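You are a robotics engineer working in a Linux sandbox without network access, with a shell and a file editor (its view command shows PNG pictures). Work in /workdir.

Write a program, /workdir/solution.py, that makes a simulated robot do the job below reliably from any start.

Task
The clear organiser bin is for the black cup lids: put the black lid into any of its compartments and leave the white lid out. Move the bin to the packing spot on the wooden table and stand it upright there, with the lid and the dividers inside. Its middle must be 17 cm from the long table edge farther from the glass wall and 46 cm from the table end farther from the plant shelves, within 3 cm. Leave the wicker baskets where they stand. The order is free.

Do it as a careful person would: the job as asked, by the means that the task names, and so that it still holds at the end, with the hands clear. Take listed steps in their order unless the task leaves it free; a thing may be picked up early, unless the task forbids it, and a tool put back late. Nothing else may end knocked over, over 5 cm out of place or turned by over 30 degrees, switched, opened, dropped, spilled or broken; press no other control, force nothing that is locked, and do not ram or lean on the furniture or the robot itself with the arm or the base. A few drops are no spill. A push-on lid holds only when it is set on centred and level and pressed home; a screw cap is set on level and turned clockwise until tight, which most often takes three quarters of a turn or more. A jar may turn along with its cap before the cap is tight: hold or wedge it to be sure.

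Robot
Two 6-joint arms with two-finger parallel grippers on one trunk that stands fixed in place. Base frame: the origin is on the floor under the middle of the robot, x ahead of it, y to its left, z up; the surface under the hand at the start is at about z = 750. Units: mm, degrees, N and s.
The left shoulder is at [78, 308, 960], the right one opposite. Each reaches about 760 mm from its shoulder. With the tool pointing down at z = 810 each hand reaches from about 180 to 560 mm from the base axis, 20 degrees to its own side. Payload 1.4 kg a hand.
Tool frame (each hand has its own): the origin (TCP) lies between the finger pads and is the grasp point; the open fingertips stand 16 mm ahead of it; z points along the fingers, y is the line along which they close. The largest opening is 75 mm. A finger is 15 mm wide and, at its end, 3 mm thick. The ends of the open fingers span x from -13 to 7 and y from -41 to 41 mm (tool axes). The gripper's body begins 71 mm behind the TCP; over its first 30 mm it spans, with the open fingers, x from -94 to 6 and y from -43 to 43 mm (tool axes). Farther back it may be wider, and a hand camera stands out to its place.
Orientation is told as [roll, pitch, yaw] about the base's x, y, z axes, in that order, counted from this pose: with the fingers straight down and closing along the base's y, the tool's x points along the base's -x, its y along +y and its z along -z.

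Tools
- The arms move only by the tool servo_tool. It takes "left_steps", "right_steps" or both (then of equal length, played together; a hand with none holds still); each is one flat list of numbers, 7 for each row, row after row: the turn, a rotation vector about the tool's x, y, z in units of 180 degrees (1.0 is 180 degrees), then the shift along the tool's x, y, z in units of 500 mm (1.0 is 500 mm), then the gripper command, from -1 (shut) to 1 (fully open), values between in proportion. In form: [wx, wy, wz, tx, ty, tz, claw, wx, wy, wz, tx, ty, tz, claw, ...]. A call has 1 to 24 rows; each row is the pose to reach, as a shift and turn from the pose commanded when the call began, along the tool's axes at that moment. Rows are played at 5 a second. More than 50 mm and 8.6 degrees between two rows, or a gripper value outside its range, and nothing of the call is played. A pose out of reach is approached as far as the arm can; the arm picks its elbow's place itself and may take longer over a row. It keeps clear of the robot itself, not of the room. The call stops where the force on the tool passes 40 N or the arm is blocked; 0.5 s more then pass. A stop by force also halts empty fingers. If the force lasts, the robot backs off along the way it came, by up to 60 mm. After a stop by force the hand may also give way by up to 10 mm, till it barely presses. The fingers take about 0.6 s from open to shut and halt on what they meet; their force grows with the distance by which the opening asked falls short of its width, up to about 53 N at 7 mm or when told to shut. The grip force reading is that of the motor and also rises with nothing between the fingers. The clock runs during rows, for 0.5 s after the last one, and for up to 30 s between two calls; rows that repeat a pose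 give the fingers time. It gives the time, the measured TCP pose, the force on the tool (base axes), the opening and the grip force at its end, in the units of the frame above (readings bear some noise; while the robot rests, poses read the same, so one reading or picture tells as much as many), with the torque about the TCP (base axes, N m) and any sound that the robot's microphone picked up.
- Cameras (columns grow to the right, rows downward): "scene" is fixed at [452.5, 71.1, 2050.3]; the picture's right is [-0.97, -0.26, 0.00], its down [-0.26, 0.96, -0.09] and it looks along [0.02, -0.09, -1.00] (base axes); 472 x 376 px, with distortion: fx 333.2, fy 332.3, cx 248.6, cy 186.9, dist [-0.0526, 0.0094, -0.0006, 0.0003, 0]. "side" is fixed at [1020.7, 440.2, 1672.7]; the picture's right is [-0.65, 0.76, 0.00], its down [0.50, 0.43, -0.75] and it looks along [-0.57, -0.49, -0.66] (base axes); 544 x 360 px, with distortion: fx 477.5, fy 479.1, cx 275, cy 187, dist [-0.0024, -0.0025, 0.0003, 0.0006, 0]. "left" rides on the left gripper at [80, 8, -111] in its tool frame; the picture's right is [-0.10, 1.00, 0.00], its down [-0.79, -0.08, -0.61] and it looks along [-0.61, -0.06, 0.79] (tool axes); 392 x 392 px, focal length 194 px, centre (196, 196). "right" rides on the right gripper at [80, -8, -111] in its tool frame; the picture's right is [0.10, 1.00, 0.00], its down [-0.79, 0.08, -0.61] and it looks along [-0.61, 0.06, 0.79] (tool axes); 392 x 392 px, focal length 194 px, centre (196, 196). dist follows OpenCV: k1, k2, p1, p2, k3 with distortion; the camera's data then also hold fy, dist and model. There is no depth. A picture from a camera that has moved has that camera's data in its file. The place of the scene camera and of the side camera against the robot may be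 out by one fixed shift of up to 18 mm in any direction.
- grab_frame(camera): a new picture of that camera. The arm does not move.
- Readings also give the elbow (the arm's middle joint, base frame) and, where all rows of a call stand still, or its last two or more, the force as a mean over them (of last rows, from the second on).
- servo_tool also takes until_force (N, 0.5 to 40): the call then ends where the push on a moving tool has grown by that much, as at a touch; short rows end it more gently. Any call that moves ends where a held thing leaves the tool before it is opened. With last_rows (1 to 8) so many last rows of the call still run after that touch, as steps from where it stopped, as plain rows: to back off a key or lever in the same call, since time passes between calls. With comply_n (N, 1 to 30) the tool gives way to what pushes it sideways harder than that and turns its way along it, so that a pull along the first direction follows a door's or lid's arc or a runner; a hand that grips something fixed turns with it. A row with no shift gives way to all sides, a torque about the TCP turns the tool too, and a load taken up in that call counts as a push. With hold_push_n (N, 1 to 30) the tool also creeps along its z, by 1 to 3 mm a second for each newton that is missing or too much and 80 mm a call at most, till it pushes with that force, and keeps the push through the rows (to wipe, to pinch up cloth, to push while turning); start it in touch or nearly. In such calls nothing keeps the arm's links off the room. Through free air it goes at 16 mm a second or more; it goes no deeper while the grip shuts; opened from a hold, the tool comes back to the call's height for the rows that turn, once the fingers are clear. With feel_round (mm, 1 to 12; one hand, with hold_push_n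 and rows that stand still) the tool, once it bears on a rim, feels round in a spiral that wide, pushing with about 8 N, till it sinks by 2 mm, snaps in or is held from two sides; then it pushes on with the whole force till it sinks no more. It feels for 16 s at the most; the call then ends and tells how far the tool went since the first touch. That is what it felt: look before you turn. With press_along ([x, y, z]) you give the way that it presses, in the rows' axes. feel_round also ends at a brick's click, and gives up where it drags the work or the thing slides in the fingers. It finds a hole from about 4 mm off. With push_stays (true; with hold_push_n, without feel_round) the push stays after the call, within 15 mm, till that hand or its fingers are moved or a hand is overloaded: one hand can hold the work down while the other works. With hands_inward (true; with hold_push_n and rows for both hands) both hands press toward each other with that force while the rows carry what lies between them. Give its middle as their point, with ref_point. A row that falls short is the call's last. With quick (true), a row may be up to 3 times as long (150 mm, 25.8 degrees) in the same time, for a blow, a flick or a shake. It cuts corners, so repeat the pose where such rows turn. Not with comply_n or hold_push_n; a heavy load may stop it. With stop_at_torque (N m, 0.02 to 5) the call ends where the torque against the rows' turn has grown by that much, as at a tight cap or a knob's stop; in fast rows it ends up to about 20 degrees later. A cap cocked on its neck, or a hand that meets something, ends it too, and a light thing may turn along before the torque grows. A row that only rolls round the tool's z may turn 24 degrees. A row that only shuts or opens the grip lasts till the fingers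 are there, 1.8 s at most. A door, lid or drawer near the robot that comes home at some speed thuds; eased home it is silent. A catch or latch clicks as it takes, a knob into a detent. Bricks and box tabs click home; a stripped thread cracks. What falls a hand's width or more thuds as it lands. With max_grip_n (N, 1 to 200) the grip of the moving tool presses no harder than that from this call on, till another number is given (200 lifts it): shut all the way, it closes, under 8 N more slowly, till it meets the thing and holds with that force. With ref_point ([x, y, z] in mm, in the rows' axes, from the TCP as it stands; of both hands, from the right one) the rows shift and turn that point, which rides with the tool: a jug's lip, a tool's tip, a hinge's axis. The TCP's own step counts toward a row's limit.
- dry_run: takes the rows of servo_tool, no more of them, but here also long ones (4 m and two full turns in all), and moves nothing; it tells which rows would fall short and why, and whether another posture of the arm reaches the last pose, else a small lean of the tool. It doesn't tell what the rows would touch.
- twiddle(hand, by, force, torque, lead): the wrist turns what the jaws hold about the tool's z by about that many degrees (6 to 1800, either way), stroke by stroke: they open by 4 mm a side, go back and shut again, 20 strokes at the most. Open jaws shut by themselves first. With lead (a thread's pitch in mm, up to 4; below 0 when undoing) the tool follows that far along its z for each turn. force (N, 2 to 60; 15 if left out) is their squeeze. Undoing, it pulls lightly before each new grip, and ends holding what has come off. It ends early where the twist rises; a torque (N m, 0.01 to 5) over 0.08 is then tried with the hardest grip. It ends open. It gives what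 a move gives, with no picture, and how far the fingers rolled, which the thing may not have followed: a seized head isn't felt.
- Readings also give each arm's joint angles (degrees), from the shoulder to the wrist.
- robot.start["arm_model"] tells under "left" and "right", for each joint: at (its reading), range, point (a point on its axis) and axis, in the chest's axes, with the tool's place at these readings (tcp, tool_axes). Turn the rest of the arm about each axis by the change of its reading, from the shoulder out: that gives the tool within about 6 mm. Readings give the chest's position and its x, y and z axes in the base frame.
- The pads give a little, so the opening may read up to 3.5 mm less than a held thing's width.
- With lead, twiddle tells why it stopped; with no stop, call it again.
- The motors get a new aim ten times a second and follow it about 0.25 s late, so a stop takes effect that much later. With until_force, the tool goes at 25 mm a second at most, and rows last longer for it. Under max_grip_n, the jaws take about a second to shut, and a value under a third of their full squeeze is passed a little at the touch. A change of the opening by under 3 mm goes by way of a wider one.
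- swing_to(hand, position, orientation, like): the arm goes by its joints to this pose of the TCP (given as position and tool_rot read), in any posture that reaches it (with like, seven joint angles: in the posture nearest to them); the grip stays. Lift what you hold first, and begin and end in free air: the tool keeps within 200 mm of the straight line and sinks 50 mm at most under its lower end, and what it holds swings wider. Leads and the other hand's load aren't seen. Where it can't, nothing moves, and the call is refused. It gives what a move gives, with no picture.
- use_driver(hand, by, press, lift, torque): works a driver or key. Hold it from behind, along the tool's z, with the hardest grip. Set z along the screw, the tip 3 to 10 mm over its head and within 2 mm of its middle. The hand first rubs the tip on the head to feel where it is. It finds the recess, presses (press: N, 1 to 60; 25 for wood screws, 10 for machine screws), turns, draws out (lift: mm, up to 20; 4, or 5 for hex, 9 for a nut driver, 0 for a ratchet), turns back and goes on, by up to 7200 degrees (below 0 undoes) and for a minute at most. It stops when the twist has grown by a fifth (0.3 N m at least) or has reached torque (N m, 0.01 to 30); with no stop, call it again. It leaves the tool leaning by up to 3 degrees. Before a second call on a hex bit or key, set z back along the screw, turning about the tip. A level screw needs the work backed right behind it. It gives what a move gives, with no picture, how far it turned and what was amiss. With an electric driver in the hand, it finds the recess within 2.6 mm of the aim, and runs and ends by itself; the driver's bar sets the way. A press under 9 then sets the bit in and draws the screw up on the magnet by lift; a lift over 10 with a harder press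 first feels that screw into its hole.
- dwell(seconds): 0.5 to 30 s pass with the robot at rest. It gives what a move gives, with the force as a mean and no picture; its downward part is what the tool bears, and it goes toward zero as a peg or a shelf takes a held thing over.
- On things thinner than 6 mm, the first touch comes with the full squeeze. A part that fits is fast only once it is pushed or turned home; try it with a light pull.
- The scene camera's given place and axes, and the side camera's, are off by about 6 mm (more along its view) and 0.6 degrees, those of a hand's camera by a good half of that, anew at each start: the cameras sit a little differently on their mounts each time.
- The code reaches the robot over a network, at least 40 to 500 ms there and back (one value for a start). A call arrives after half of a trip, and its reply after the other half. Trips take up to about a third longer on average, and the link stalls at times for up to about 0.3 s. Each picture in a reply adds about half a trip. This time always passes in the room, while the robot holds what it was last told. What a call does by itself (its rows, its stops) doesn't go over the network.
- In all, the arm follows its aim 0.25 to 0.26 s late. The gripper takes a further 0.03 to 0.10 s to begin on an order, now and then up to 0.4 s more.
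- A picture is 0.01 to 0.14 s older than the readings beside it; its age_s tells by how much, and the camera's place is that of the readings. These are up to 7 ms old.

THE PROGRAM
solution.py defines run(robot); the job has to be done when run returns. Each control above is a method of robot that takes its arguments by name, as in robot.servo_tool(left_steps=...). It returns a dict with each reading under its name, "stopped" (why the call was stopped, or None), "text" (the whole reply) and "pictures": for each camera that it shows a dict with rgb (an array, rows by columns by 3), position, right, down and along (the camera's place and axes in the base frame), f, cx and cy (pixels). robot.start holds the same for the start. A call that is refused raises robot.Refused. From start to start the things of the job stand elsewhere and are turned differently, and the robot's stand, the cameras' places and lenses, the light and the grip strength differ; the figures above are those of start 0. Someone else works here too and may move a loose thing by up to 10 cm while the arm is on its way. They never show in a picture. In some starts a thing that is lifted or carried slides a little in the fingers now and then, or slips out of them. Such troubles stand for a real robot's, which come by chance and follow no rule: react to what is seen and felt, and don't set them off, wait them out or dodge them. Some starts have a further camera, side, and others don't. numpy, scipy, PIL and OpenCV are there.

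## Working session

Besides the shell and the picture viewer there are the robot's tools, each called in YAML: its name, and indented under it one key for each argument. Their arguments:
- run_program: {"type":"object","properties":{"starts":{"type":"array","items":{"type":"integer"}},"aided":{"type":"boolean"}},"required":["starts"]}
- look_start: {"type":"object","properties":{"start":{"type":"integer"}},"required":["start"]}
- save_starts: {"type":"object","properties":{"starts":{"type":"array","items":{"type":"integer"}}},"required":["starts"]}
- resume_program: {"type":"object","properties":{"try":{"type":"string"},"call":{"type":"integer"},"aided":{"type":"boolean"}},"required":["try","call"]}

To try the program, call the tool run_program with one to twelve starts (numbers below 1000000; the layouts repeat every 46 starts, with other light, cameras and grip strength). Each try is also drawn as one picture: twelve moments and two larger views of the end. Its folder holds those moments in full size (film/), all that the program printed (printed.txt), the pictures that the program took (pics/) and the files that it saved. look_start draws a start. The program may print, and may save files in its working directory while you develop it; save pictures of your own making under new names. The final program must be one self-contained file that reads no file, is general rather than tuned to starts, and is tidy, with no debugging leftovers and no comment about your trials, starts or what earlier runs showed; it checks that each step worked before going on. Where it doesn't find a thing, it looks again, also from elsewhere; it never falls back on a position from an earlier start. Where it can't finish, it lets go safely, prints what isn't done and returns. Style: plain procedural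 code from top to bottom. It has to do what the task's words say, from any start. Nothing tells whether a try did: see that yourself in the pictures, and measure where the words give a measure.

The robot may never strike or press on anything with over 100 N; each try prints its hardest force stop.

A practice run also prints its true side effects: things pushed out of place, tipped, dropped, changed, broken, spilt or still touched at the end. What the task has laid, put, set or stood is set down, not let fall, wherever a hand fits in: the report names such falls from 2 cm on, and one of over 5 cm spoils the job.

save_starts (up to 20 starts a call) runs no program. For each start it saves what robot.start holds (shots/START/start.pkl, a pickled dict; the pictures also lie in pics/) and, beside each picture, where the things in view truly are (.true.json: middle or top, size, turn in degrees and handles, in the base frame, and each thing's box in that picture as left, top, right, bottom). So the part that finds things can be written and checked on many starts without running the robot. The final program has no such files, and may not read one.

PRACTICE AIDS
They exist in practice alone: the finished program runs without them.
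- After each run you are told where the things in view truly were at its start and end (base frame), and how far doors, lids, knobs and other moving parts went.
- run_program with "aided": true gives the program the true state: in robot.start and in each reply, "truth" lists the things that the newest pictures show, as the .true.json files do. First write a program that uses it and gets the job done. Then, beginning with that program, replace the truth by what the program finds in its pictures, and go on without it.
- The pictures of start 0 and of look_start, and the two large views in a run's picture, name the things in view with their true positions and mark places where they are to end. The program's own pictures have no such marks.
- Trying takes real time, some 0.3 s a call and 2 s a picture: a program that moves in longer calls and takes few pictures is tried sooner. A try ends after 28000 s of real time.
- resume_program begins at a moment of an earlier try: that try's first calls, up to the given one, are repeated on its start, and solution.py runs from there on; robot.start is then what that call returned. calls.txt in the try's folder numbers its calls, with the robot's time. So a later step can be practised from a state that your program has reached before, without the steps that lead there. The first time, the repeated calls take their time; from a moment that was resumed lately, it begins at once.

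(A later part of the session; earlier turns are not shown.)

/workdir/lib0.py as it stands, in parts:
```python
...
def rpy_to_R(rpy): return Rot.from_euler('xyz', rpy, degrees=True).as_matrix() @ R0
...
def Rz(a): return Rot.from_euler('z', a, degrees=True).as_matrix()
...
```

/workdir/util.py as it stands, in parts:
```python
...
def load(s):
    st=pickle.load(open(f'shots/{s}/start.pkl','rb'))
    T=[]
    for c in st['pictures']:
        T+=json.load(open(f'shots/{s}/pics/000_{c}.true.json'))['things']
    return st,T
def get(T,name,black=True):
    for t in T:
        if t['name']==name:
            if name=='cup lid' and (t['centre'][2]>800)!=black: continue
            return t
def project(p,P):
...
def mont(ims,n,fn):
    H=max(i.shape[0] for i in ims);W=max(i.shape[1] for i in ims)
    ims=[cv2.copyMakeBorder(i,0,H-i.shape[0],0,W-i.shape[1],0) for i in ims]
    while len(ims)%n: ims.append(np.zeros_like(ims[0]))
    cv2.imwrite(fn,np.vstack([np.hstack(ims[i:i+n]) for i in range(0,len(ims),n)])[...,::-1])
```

View /workdir/v/a.png

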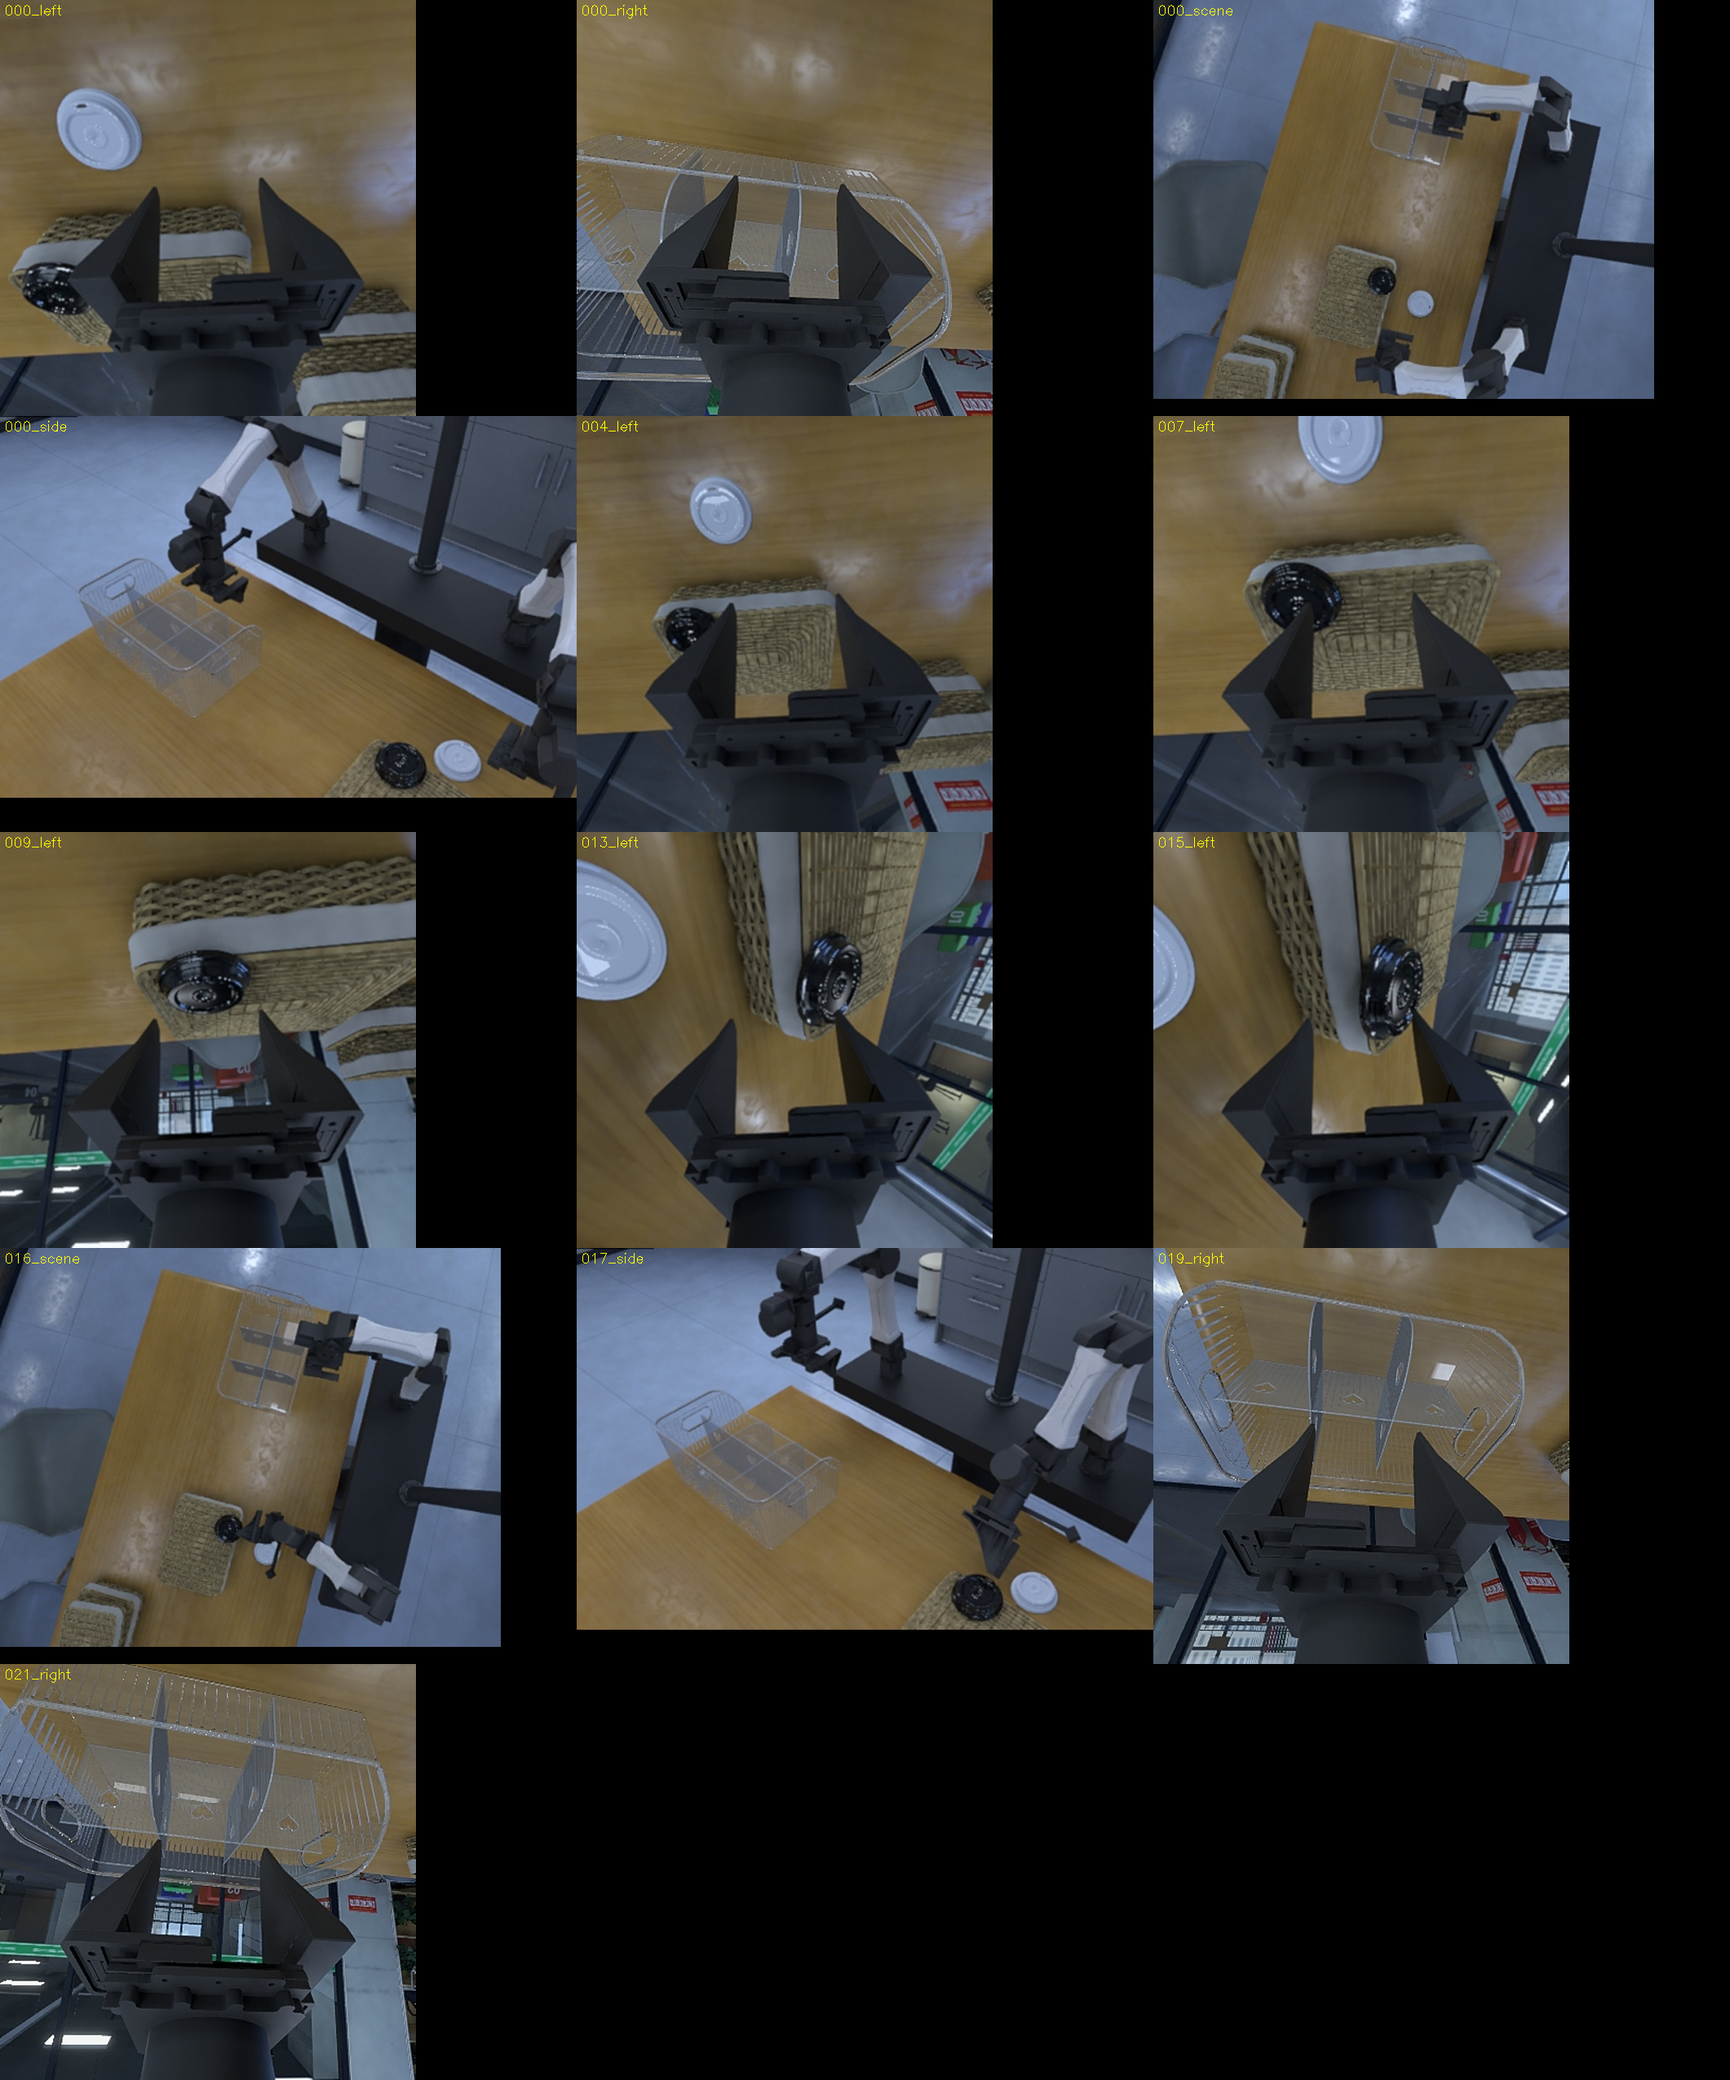

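```bash
cd /workdir; cat > t3.py <<'E'
from util import *
d='runs/004_start0/'
ims=[]
for n,box in [('c',(135,95,255,185)),('e',(170,90,290,210)),('d',(0,20,120,170)),('b',(100,0,220,90))]:
    p=pickle.load(open(d+n+'.pkl','rb'))['pictures']['left']
    im=p['rgb'][box[1]:box[3],box[0]:box[2]]
    im=(255*(im/255.)**0.6).astype(np.uint8)
    ims.append(cv2.resize(im,None,fx=5,fy=5,interpolation=cv2.INTER_CUBIC))
mont(ims,2,'v/a.png')
E
python3 t3.py
```

```text
(no output)
```

View /workdir/v/a.png

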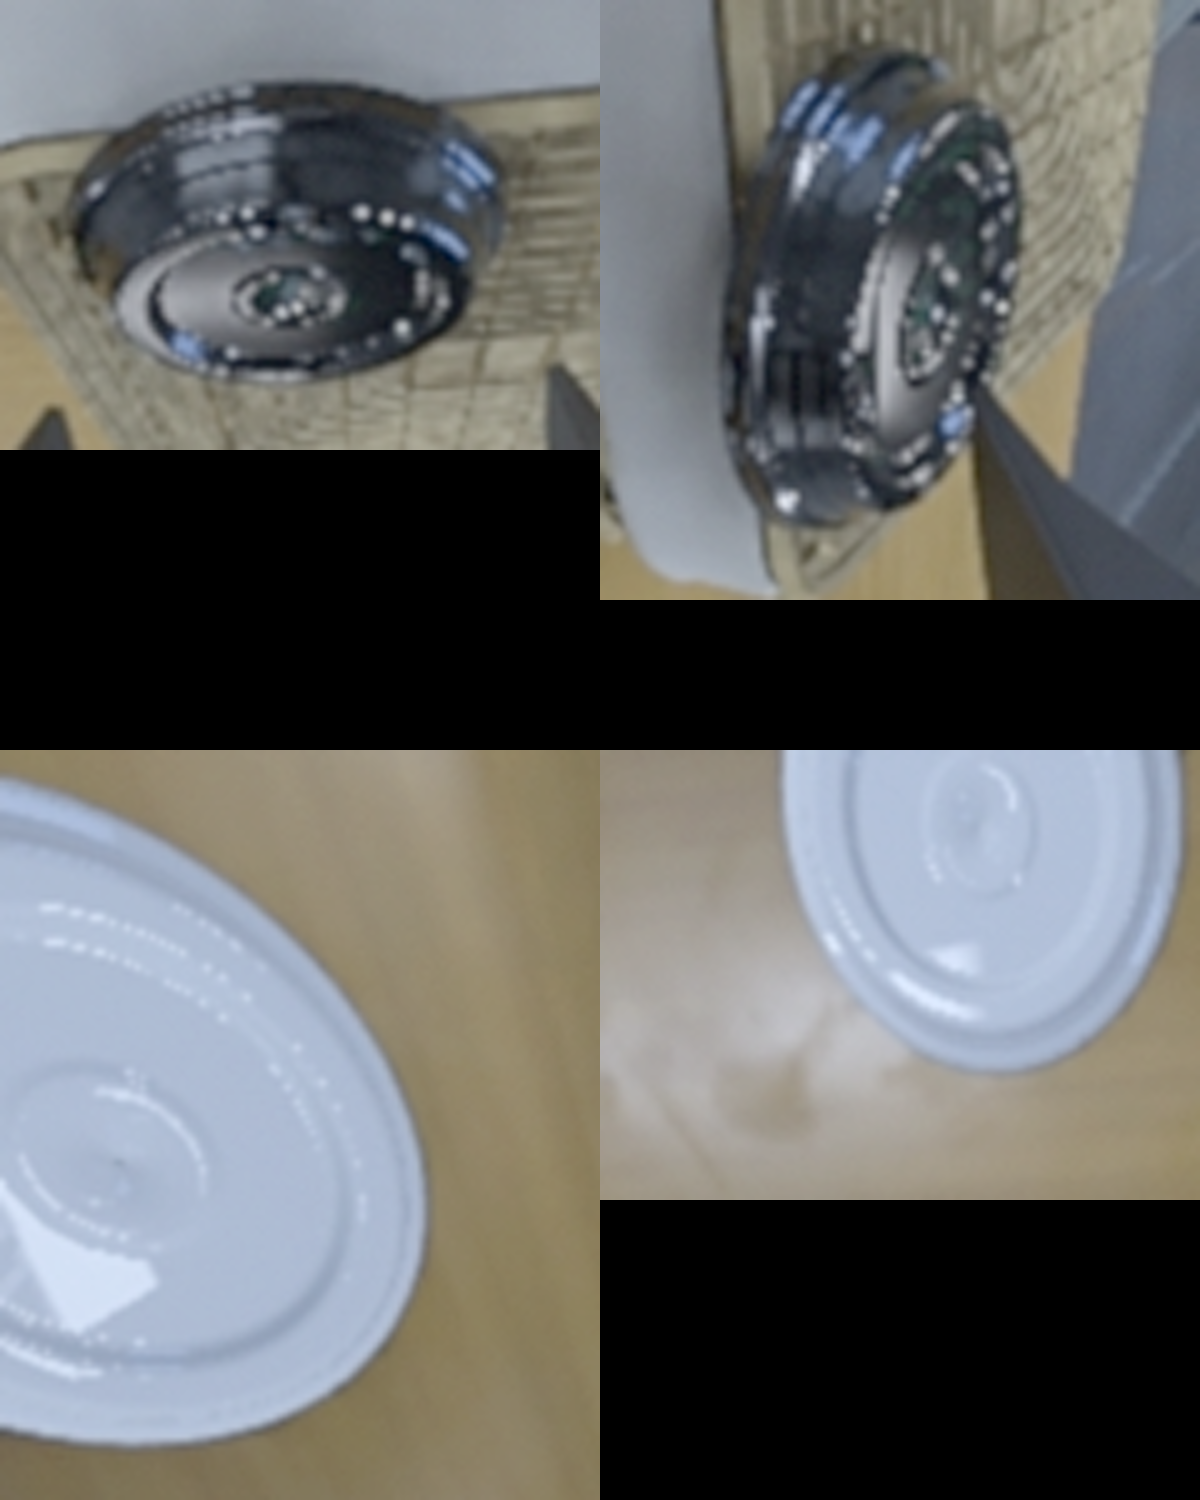

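```bash
cd /workdir; cat > t4.py <<'E'
from util import *; from lib0 import *
from scipy.optimize import least_squares
import itertools
def corners(t):
    c=np.array(t['centre']); s=np.array(t['size'])/2
    return c+np.array(list(itertools.product([-1,1],repeat=3)))*s@Rz(t['yaw']).T
d='runs/004_start0/'
ims=[]
for n in 'abcdehi':
    r=pickle.load(open(d+n+'.pkl','rb')); cam=list(r['pictures'])[0]; p=r['pictures'][cam]
    im=cv2.resize(p['rgb'],None,fx=1.2,fy=1.2)
    for t in r['truth']:
        if 'centre' not in t: continue
        if n=='c': print(t)
        if t['name']=='cup lid':
            a=np.linspace(0,6.3,60); c=np.array(t['centre'])
            for rr,z in((47,-9.5),(38,9.5)):
                uv=project(p,c+np.c_[rr*np.cos(a),rr*np.sin(a),0*a+z])
                if np.isfinite(uv).all(): cv2.polylines(im,[np.int32(uv*1.2)],0,(255,0,0))
        elif t['name'] in('large basket lid','short divider','long divider'):
            uv=project(p,corners(t))
            for i,j in [(0,1),(2,3),(4,5),(6,7),(0,2),(1,3),(4,6),(5,7),(0,4),(1,5),(2,6),(3,7)]:
                if np.isfinite(uv[[i,j]]).all(): cv2.line(im,tuple(np.int32(uv[i]*1.2)),tuple(np.int32(uv[j]*1.2)),(0,255,0))
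    ims.append(im)
mont(ims,4,'v/a.png')
E
python3 t4.py
```

```text
{'name': 'cup lid', 'centre': [520.0, 270.0, 863.0], 'size': [94.0, 93.0, 19.0], 'yaw': -90.0, 'tilt': 0, 'foot_top_z': [853.0, 872.0]}
{'name': 'clear organiser bin', 'centre': [548.0, -341.0, 838.0], 'size': [395.0, 250.0, 176.0], 'yaw': -90.0, 'tilt': 0, 'foot_top_z': [750.0, 926.0], 'handles': [[555.0, -145.0, 910.0], [555.0, -537.0, 910.0]]}
{'name': 'large basket lid', 'centre': [600.0, 350.0, 849.0], 'size': [300.0, 220.0, 8.0], 'yaw': -90.0, 'tilt': 0, 'foot_top_z': [845.0, 853.0]}
{'name': 'cup lid', 'centre': [370.0, 331.0, 759.0], 'size': [94.0, 93.0, 19.0], 'yaw': -90.0, 'tilt': 0, 'foot_top_z': [750.0, 769.0]}
{'name': 'large lidded basket', 'centre': [600.0, 350.0, 797.0], 'size': [300.0, 220.0, 95.0], 'yaw': -90.0, 'tilt': 0, 'foot_top_z': [750.0, 845.0]}
{'name': 'long divider', 'centre': [543.0, -341.0, 818.0], 'size': [378.0, 3.0, 128.0], 'yaw': -90.0, 'tilt': 0, 'foot_top_z': [754.0, 882.0]}
{'name': 'short divider', 'centre': [546.0, -281.0, 818.0], 'size': [236.0, 3.0, 128.0], 'yaw': 0.0, 'tilt': 0, 'foot_top_z': [754.0, 882.0]}
{'name': 'short divider', 'centre': [546.0, -401.0, 818.0], 'size': [236.0, 3.0, 128.0], 'yaw': 0.0, 'tilt': 0, 'foot_top_z': [754.0, 882.0]}
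```

View /workdir/v/a.png

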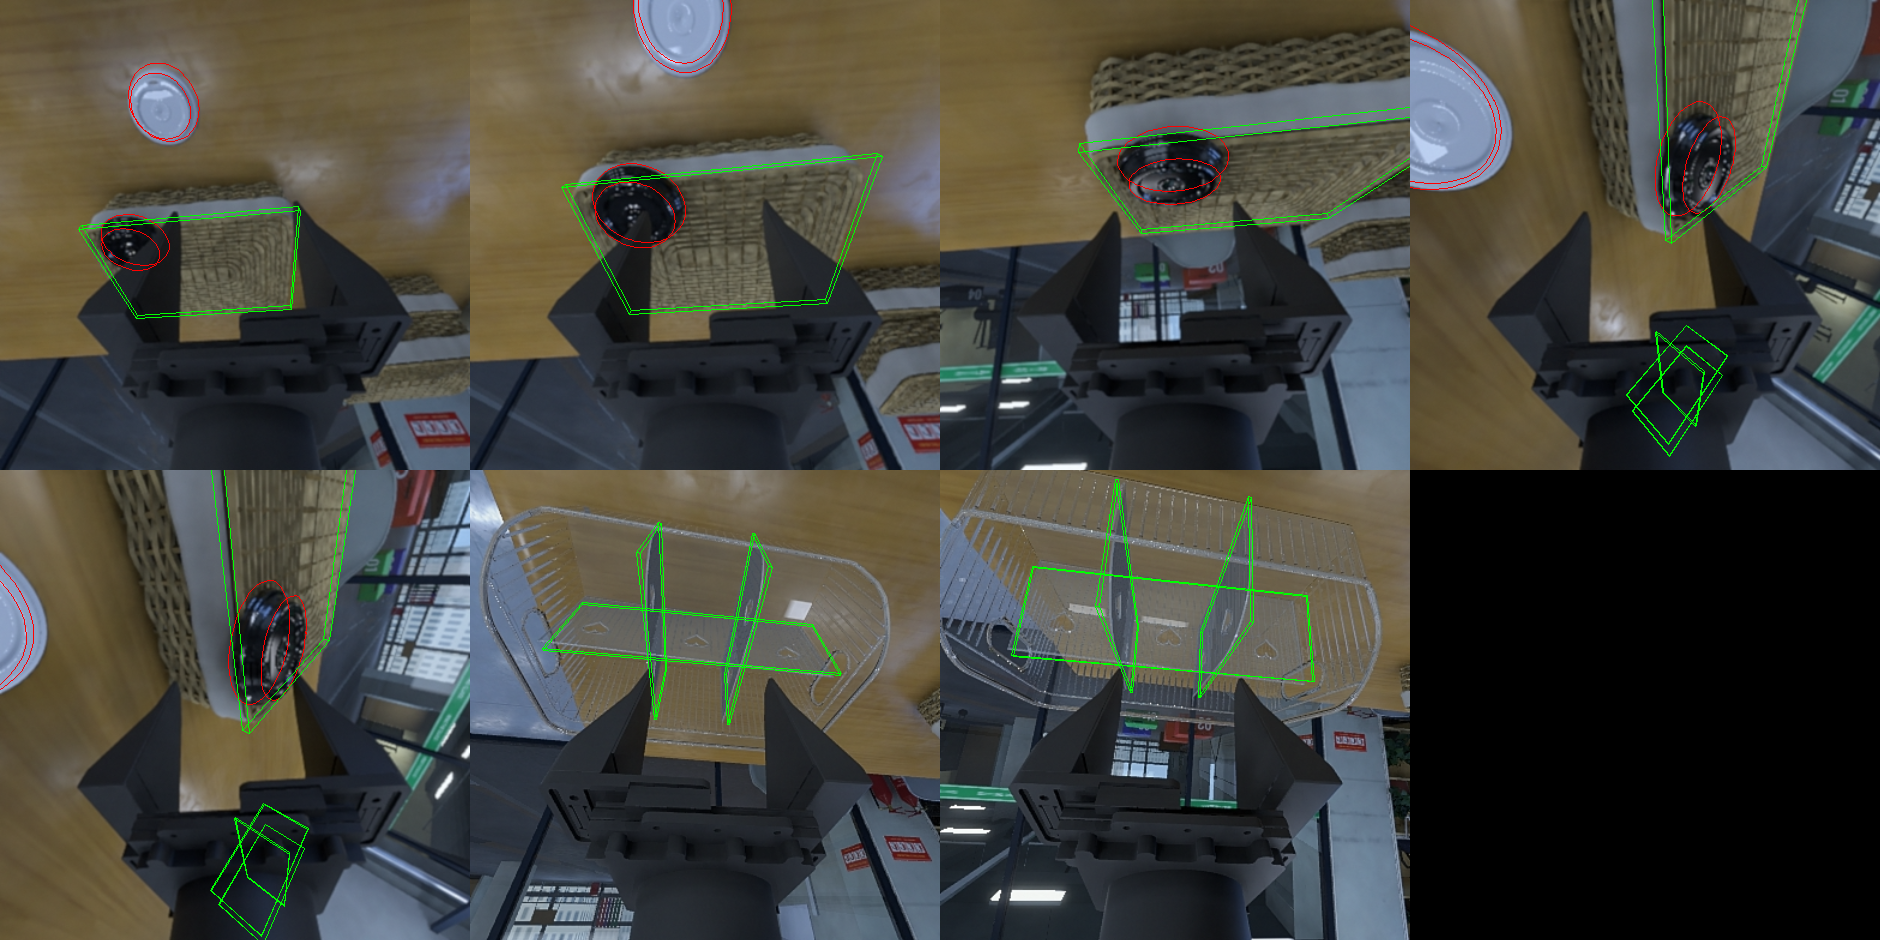

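```bash
cd /workdir; cat > t5.py <<'E'
from util import *; from lib0 import *
import itertools
def corners(t):
    c=np.array(t['centre']); s=np.array(t['size'])/2
    return c+np.array(list(itertools.product([-1,1],repeat=3)))*s@Rz(t['yaw']).T
ims=[]
for s in [2,4,7,12,16,19,20,22,23,25,35,36,1,6,32]:
    st,T=load(s); p=st['pictures']['left']
    T=json.load(open(f'shots/{s}/pics/000_left.true.json'))['things']
    im=p['rgb'].copy()
    for t in T:
        if 'centre' not in t: continue
        if t['name']=='cup lid':
            a=np.linspace(0,6.3,60); c=np.array(t['centre'])
            for rr,z in((47,-9.5),):
                uv=project(p,c+np.c_[rr*np.cos(a),rr*np.sin(a),0*a+z])
                if np.isfinite(uv).all(): cv2.polylines(im,[np.int32(uv)],0,(255,0,0))
            if 'box' in t:
                b=t['box']; cv2.rectangle(im,tuple(b[:2]),tuple(b[2:]),(255,255,0))
                uv=project(p,corners(t)); print(s,b,np.round(np.r_[uv.min(0),uv.max(0)]-b,1))
        elif t['name'] in('large basket lid',):
            uv=project(p,corners(t))
            for i,j in [(1,3),(5,7),(1,5),(3,7)]:
                if np.isfinite(uv[[i,j]]).all(): cv2.line(im,tuple(np.int32(uv[i])),tuple(np.int32(uv[j])),(0,255,0))
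    cv2.putText(im,str(s),(5,20),0,0.7,(0,255,255),2)
    ims.append(im)
mont(ims,5,'v/a.png')
E
python3 t5.py
```

```text
2 [147, 265, 181, 294] [-49.9  -8.9   5.   14.1]
2 [285, 139, 357, 201] [ -7.9 -13.   18.   -3.1]
4 [156, 244, 222, 286] [-10.4   8.2   3.8  18.7]
4 [198, 82, 275, 158] [-4.4 12.   5.  19.6]
7 [151, 238, 191, 289] [-68.5  -5.4  -5.3   7.2]
7 [299, 0, 392, 74] [  0.3 -46.4  71.2  26.9]
12 [149, 235, 176, 285] [-68.1  -4.2   7.8   8.5]
12 [380, 76, 392, 116] [ -9.7 -68.7 159.   11.8]
16 [91, 274, 156, 303] [-32.8 -10.5  -1.1  11.2]
16 [220, 90, 293, 163] [ 0.9  6.8 18.  17.6]
19 [148, 252, 180, 289] [-46.1   6.3   8.2  20.5]
19 [285, 119, 360, 183] [-4.3  0.3 21.7 10.7]
20 [67, 243, 79, 255] [-25.1  -8.3  72.1  41.5]
20 [208, 37, 292, 131] [ 3.   8.9 17.9 16.4]
22 [82, 283, 107, 311] [-24.7 -23.3  47.1  -0.5]
22 [192, 104, 264, 175] [-9.8 -7.6  4.7  4.5]
23 [161, 260, 213, 289] [-18.   -5.4  11.6  18.9]
23 [210, 99, 281, 170] [-1.6 -6.5 16.6  7.8]
25 [191, 103, 263, 174] [-5.5 -6.1  9.1  6.3]
35 [149, 241, 178, 295] [-66.2 -10.3   7.7  -0.9]
35 [156, 57, 236, 144] [ -7.1 -11.8  11.9   5. ]
36 [151, 257, 215, 296] [-9.2 -0.   8.3 13.6]
36 [288, 87, 370, 163] [-7.  -1.  25.2 10.8]
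1 [65, 181, 160, 241] [-21.3 -18.5  17.   28. ]
1 [0, 0, 93, 67] [ -45.4 -138.1   18.2   25.7]
6 [112, 170, 208, 253] [-47.4 -16.2  -6.4  13.5]
32 [8, 175, 116, 254] [-17.2 -24.7  19.1  13.8]
32 [0, 0, 43, 25] [-121.4 -243.4   29.5   32.1]
```

View /workdir/v/a.png

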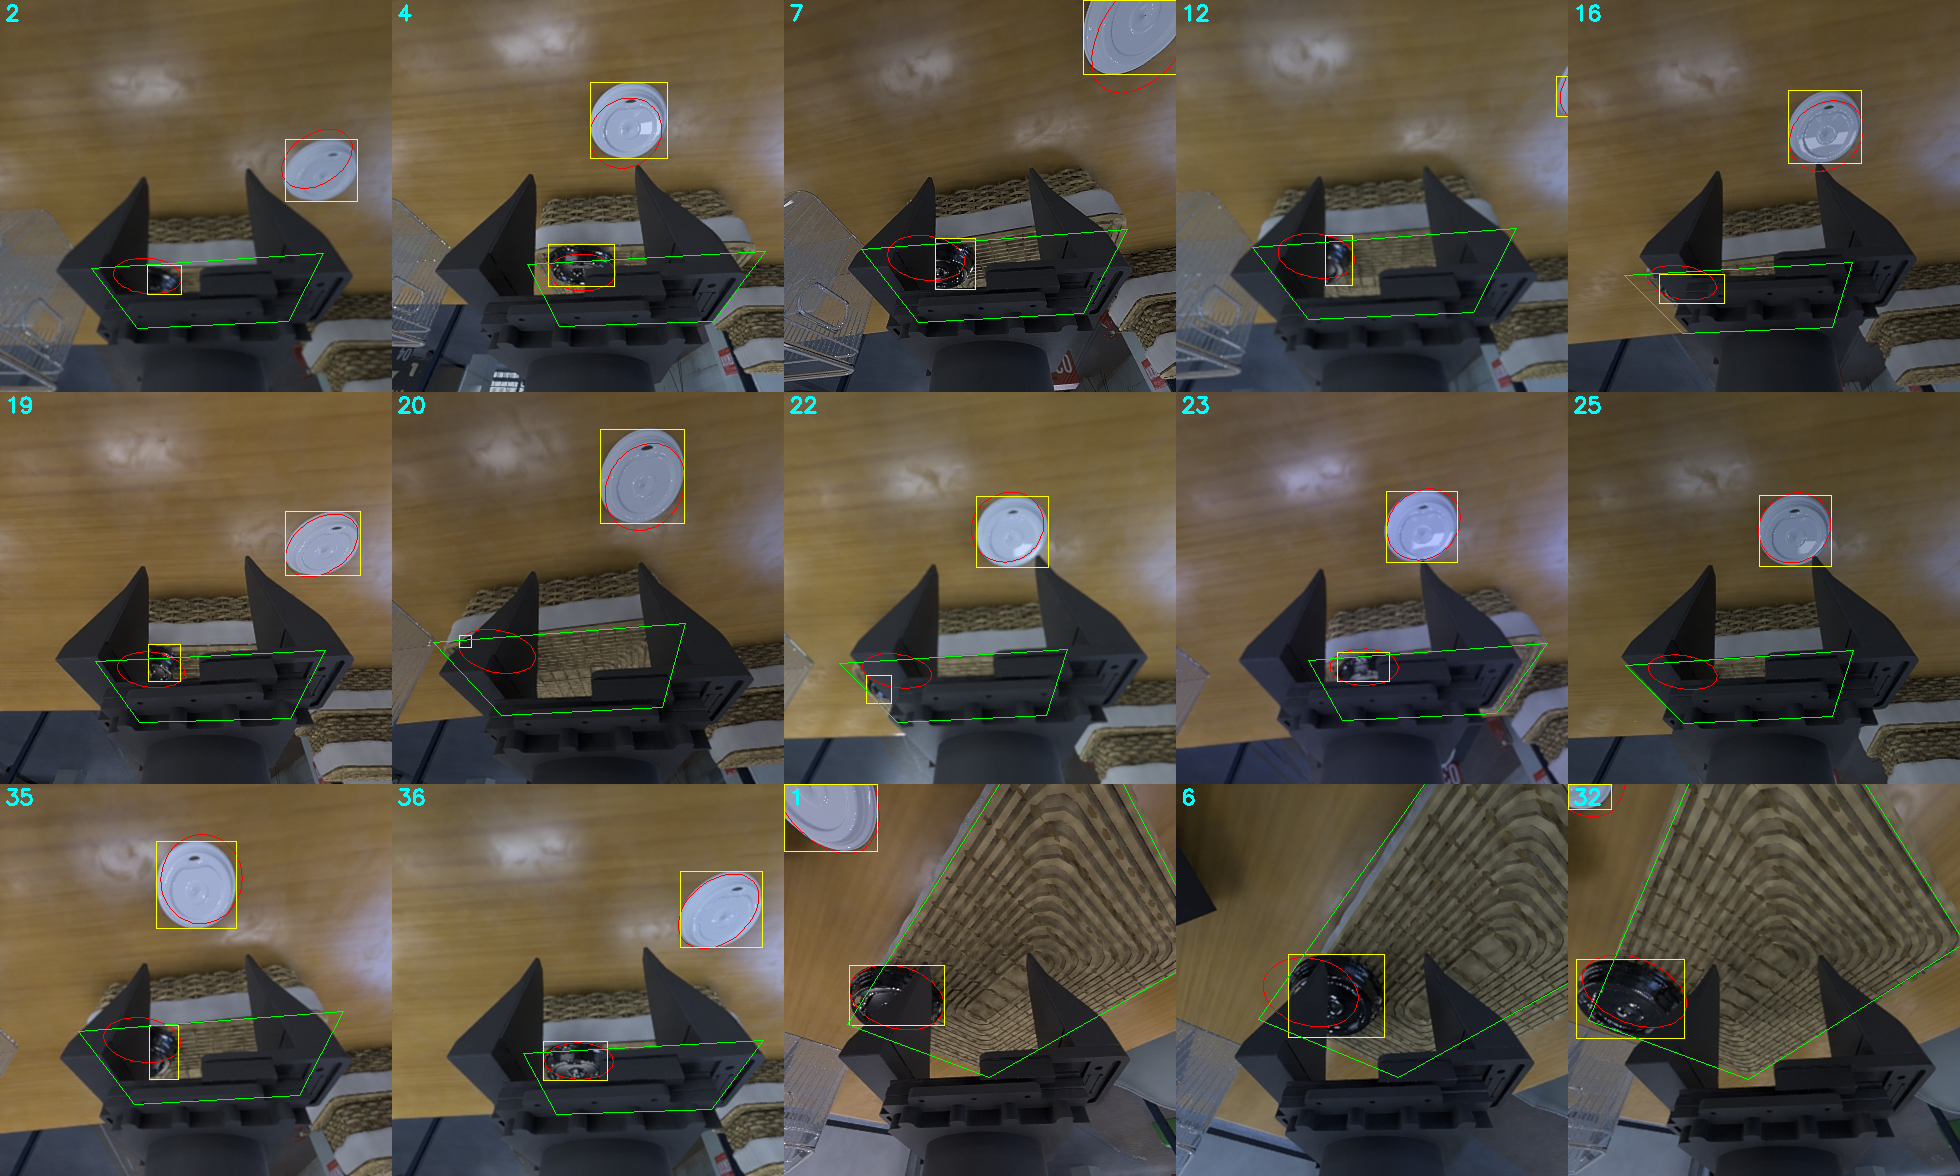

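```bash
cd /workdir; cat > t6.py <<'E'
from util import *; from lib0 import *
ims=[]
for s in [0,4,20,23,3,8]:
    st,T=load(s); p=st['pictures']['left']
    c=np.array(st['left_position']); R=rpy_to_R(st['left_tool_rot'])
    print(s,np.round(R.T@(p['position']-c),1),np.round(R.T@p['right'],3),np.round(R.T@p['along'],3),p['f'],p['cx'],p['cy'],st['left_opening'],p.get('dist'))
    x0,y0,k=110,150,5
    im=cv2.resize((255*(p['rgb'][y0:y0+70,x0:x0+170]/255.)**0.6).astype(np.uint8),None,fx=k,fy=k,interpolation=cv2.INTER_CUBIC)
    for y in(-37.5,37.5):
        for x,z in[(-3,16),(7,16),(-13,16),(0,0)]:
            uv=(project(p,c+R@[x,y,z])-[x0,y0]+0.5)*k
            cv2.circle(im,tuple(np.int32(uv)),3,(255,0,0) if z else (0,255,0),-1)
    ims.append(im)
mont(ims,2,'v/a.png')
E
python3 t6.py
```

```text
0 [  81.     7.8 -111.4] [-0.096  0.995 -0.   ] [-0.609 -0.059  0.791] 194.5 196.0 196.0 75.2 None
4 [  80.5    7.5 -111.4] [-0.096  0.995 -0.   ] [-0.61  -0.059  0.79 ] 194.5 196.0 196.0 75.3 None
20 [  80.2    7.4 -111.1] [-0.097  0.995 -0.   ] [-0.608 -0.059  0.791] 194.5 196.0 196.0 74.7 None
23 [  80.2    8.4 -111.2] [-0.099  0.995 -0.   ] [-0.61  -0.061  0.79 ] 194.5 196.0 196.0 75.2 None
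3 [  80.8    7.7 -111.3] [-0.098  0.995  0.001] [-0.609 -0.061  0.791] 194.5 196.0 196.0 75.0 None
8 [  80.9    8.1 -111. ] [-0.099  0.995 -0.001] [-0.609 -0.06   0.791] 194.5 196.0 196.0 75.0 None
```

View /workdir/v/a.png

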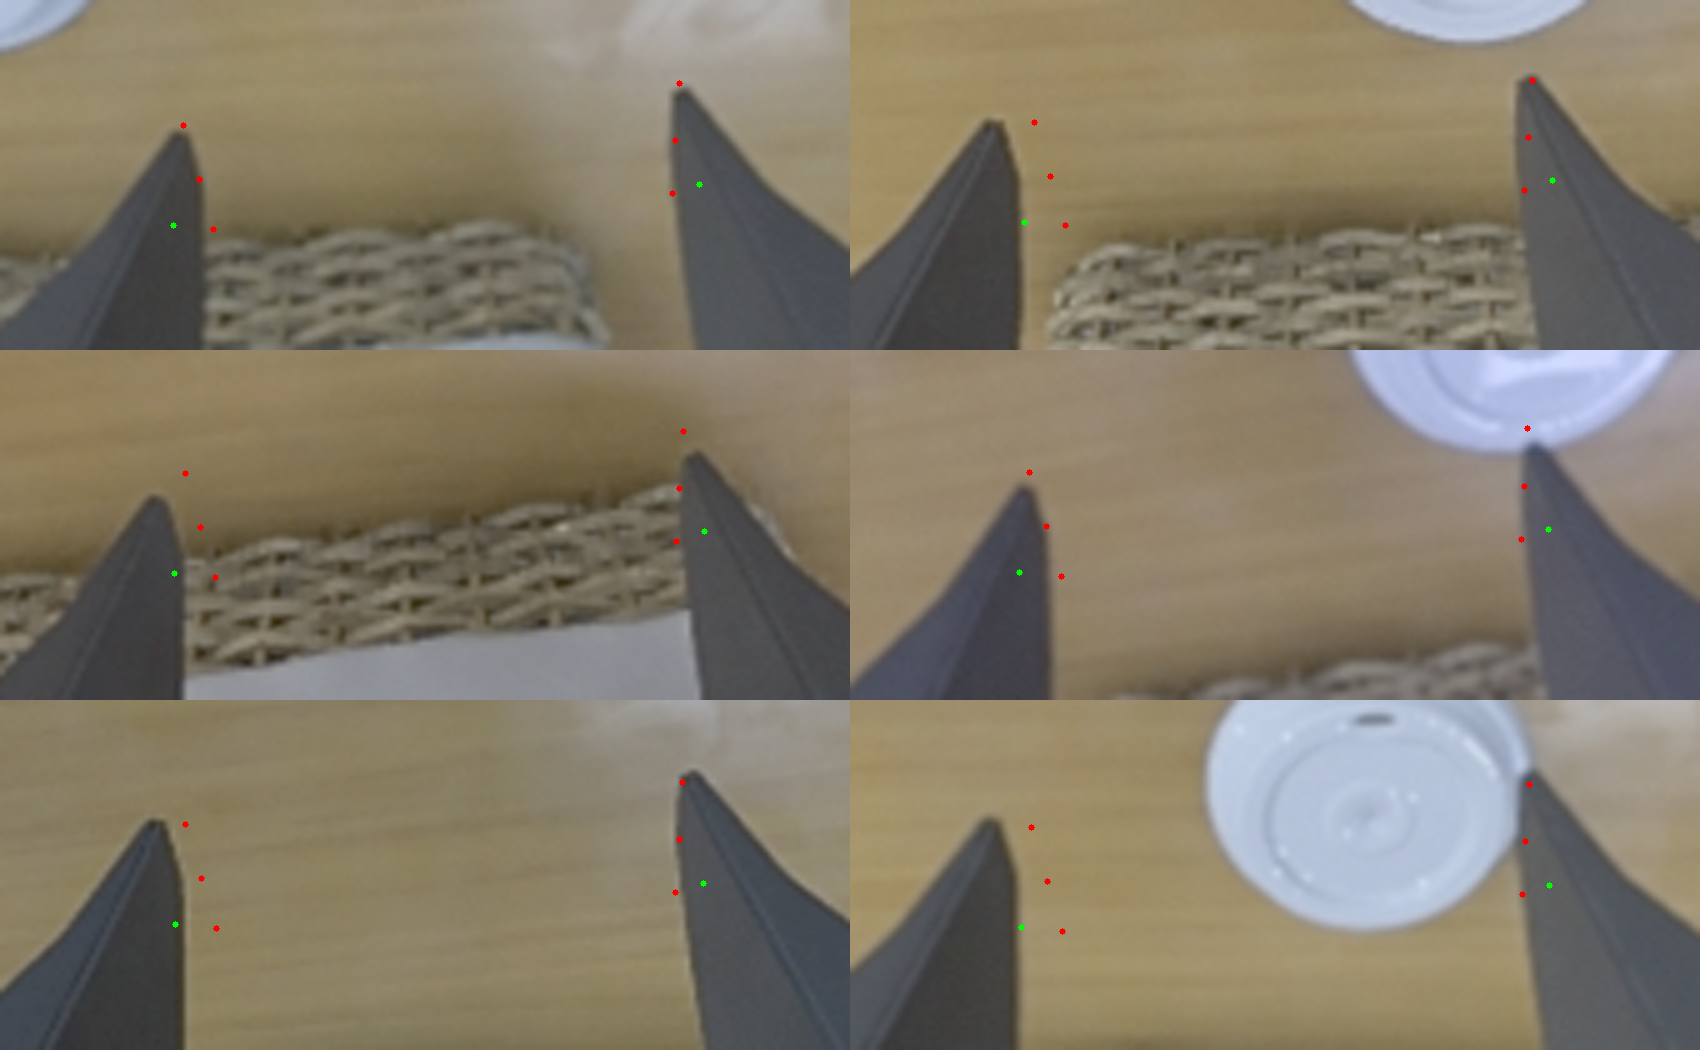

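```bash
cd /workdir; cat > vis0.py <<'E'
def project(p, P):
    d = np.asarray(P, float) - p['position']
    z = d @ p['along']; z = np.where(z > 1, z, np.nan)
    x = d @ p['right'] / z; y = d @ p['down'] / z
    if 'dist' in p:
        k1, k2, p1, p2, k3 = p['dist']; r2 = x * x + y * y
        g = 1 + k1 * r2 + k2 * r2 ** 2 + k3 * r2 ** 3
        x, y = x * g + 2 * p1 * x * y + p2 * (r2 + 2 * x * x), y * g + p1 * (r2 + 2 * y * y) + 2 * p2 * x * y
    return np.stack([p['cx'] + p['f'] * x, p['cy'] + p.get('fy', p['f']) * y], -1)
def sample(img, uv):
    uv = np.nan_to_num(uv, nan=-99).astype(np.float32); sh = uv.shape[:-1]
    uv = uv.reshape(-1, sh[-1], 2)
    return cv2.remap(img, uv[..., 0], uv[..., 1], cv2.INTER_LINEAR, borderMode=cv2.BORDER_CONSTANT, borderValue=np.nan).reshape(sh)
PROFILE = [(46.7, 0), (46.7, 6), (38, 18.5)]
def lid_points(prof=None):
    a = np.linspace(0, 2 * np.pi, 72, endpoint=False)
    return np.vstack([np.c_[r * np.cos(a), r * np.sin(a), z + 0 * a] for r, z in prof or PROFILE])
def lid_world(x, P): return x[:3] + P @ Rot.from_rotvec(np.radians([x[3], x[4], 0])).as_matrix().T
GRIP_POLY = np.array([[50, 275], [110, 215], [143, 168], [156, 185], [160, 260], [240, 260], [238, 165], [250, 160], [280, 195], [360, 275], [320, 392], [90, 392]])
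def fit_lid(p, x0, sig=(30, 30, 12, 4, 4), prof=None, dbg=None):
    img = cv2.GaussianBlur(p['rgb'][..., 0].astype(np.float32), (0, 0), 0.7)
    img = np.minimum(img, np.percentile(img, 75))
    mask = np.zeros(img.shape, np.uint8); cv2.fillPoly(mask, [GRIP_POLY], 1)
    img[mask > 0] = np.nan
    P = lid_points(prof); x0 = np.array(x0, float); x = x0.copy()
    for reach in (16, 12, 8, 6, 4, 3, 3, 2):
        uv = project(p, lid_world(x, P))
        h = cv2.convexHull(uv.astype(np.float32), returnPoints=False)[:, 0]
        Q = P[h]; u = uv[h]
        t = np.roll(u, -1, 0) - np.roll(u, 1, 0); n = np.c_[t[:, 1], -t[:, 0]]; n /= np.linalg.norm(n, axis=1)[:, None]
        n *= np.sign(np.sum(n * (u - u.mean(0)), 1))[:, None]
        s = np.arange(-reach, reach + .01, .25)
        g = sample(img, u[:, None] + (s[:, None] + 1) * n[:, None]) - sample(img, u[:, None] + (s[:, None] - 1) * n[:, None])
        ok = np.isfinite(g).mean(1) > .7
        g = np.nan_to_num(g); k = g.argmax(1); ok &= g.max(1) > 12
        tgt = u + s[k, None] * n
        for _ in range(5):
            f = lambda x: np.sum((project(p, lid_world(x, Q)) - tgt) * n, 1)
            r = f(x); Jm = np.array([(f(x + .01 * e) - r) / .01 for e in np.eye(5)]).T
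            w = ok / (1 + (r / max(.5, reach / 4)) ** 2) / 1.5
            x = x - np.linalg.solve(Jm.T @ (w[:, None] * Jm) + np.diag(1 / np.square(sig)), Jm.T @ (w * r) + (x - x0) / np.square(sig))
    r = f(x)
    if dbg is not None: dbg.append((u, tgt[ok]))
    return x, int((ok & (np.abs(r) < 1)).sum()), len(r), np.median(np.abs(r[ok]))
E
cat > t7.py <<'E'
from util import *; from lib0 import *
exec(open('vis0.py').read())
d='runs/004_start0/'
for prof in [[(46.7,0),(46.7,6),(38,18.5)],[(46.7,0),(46,7),(38,18.5)],[(46.7,0),(45.5,8),(39,18.5)],[(46.7,0),(45.5,8),(37,18.5)],[(46.7,0),(45,8),(38,18.5)]]:
  ims=[];print(prof)
  for n in 'bcde':
    r=pickle.load(open(d+n+'.pkl','rb')); p=r['pictures']['left']; dbg=[]
    o=fit_lid(p,[520,270,853,0,0],prof=prof,dbg=dbg); print(n,np.round(o[0],1),o[1:])
    u,t=dbg[0]; c=np.int32(u.mean(0))-70;k=4
    im=cv2.resize((255*(p['rgb'][c[1]:c[1]+140,c[0]:c[0]+140]/255.)**.6).astype(np.uint8),None,fx=k,fy=k,interpolation=cv2.INTER_CUBIC)
    cv2.polylines(im,[np.int32((u-c+.5)*k)],1,(255,0,0))
    for q in t: cv2.circle(im,tuple(np.int32((q-c+.5)*k)),1,(0,255,0))
    ims.append(im)
mont(ims,4,'v/a.png')
E
python3 t7.py
```

```text
[(46.7, 0), (46.7, 6), (38, 18.5)]
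b [ 5.231e+02  2.658e+02  8.464e+02 -1.000e+00  6.000e-01] (56, 76, np.float64(0.31239467938866))
c [5.283e+02 2.674e+02 8.503e+02 1.300e+00 6.000e-01] (47, 76, np.float64(0.5691569543380199))
d [525.5 262.5 848.6   1.6   1.2] (46, 76, np.float64(0.4903621858792213))
e [ 5.279e+02  2.634e+02  8.496e+02 -1.000e-01 -9.000e-01] (47, 76, np.float64(0.3681454076952758))
[(46.7, 0), (46, 7), (38, 18.5)]
b [ 5.224e+02  2.665e+02  8.481e+02 -5.000e-01  7.000e-01] (56, 76, np.float64(0.26165223874058047))
c [5.278e+02 2.672e+02 8.509e+02 8.000e-01 4.000e-01] (43, 76, np.float64(0.5453531764536264))
d [525.2 262.4 849.    1.5   1. ] (45, 76, np.float64(0.6074276556629801))
e [ 5.269e+02  2.640e+02  8.500e+02 -0.000e+00 -4.000e-01] (49, 76, np.float64(0.36309129490177594))
[(46.7, 0), (45.5, 8), (39, 18.5)]
b [5.225e+02 2.663e+02 8.473e+02 1.000e-01 1.200e+00] (54, 76, np.float64(0.2236954480347342))
c [ 5.287e+02  2.663e+02  8.507e+02 -6.000e-01 -4.000e-01] (54, 76, np.float64(0.3169449179067807))
d [525.6 261.8 848.3   1.5   1.6] (49, 76, np.float64(0.5189005971110188))
e [526.9 264.  849.6   0.    0. ] (47, 76, np.float64(0.4490303722635971))
[(46.7, 0), (45.5, 8), (37, 18.5)]
b [ 5.227e+02  2.660e+02  8.476e+02 -1.200e+00  6.000e-01] (55, 76, np.float64(0.3263483465133023))
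c [5.275e+02 2.673e+02 8.514e+02 1.200e+00 1.000e-01] (44, 76, np.float64(0.4997937471651497))
d [5.253e+02 2.615e+02 8.487e+02 2.000e-01 1.700e+00] (42, 76, np.float64(0.6425534877328314))
e [ 5.258e+02  2.647e+02  8.510e+02  0.000e+00 -5.000e-01] (48, 76, np.float64(0.3586381901995791))
[(46.7, 0), (45, 8), (38, 18.5)]
b [ 5.223e+02  2.664e+02  8.483e+02 -7.000e-01  7.000e-01] (56, 76, np.float64(0.2291194745814775))
c [ 5.275e+02  2.666e+02  8.517e+02 -5.000e-01 -3.000e-01] (55, 76, np.float64(0.3239756977137167))
d [5.248e+02 2.619e+02 8.499e+02 0.000e+00 8.000e-01] (46, 76, np.float64(0.42790774715328206))
e [ 5.265e+02  2.642e+02  8.502e+02  0.000e+00 -3.000e-01] (47, 76, np.float64(0.34278037899479324))
```

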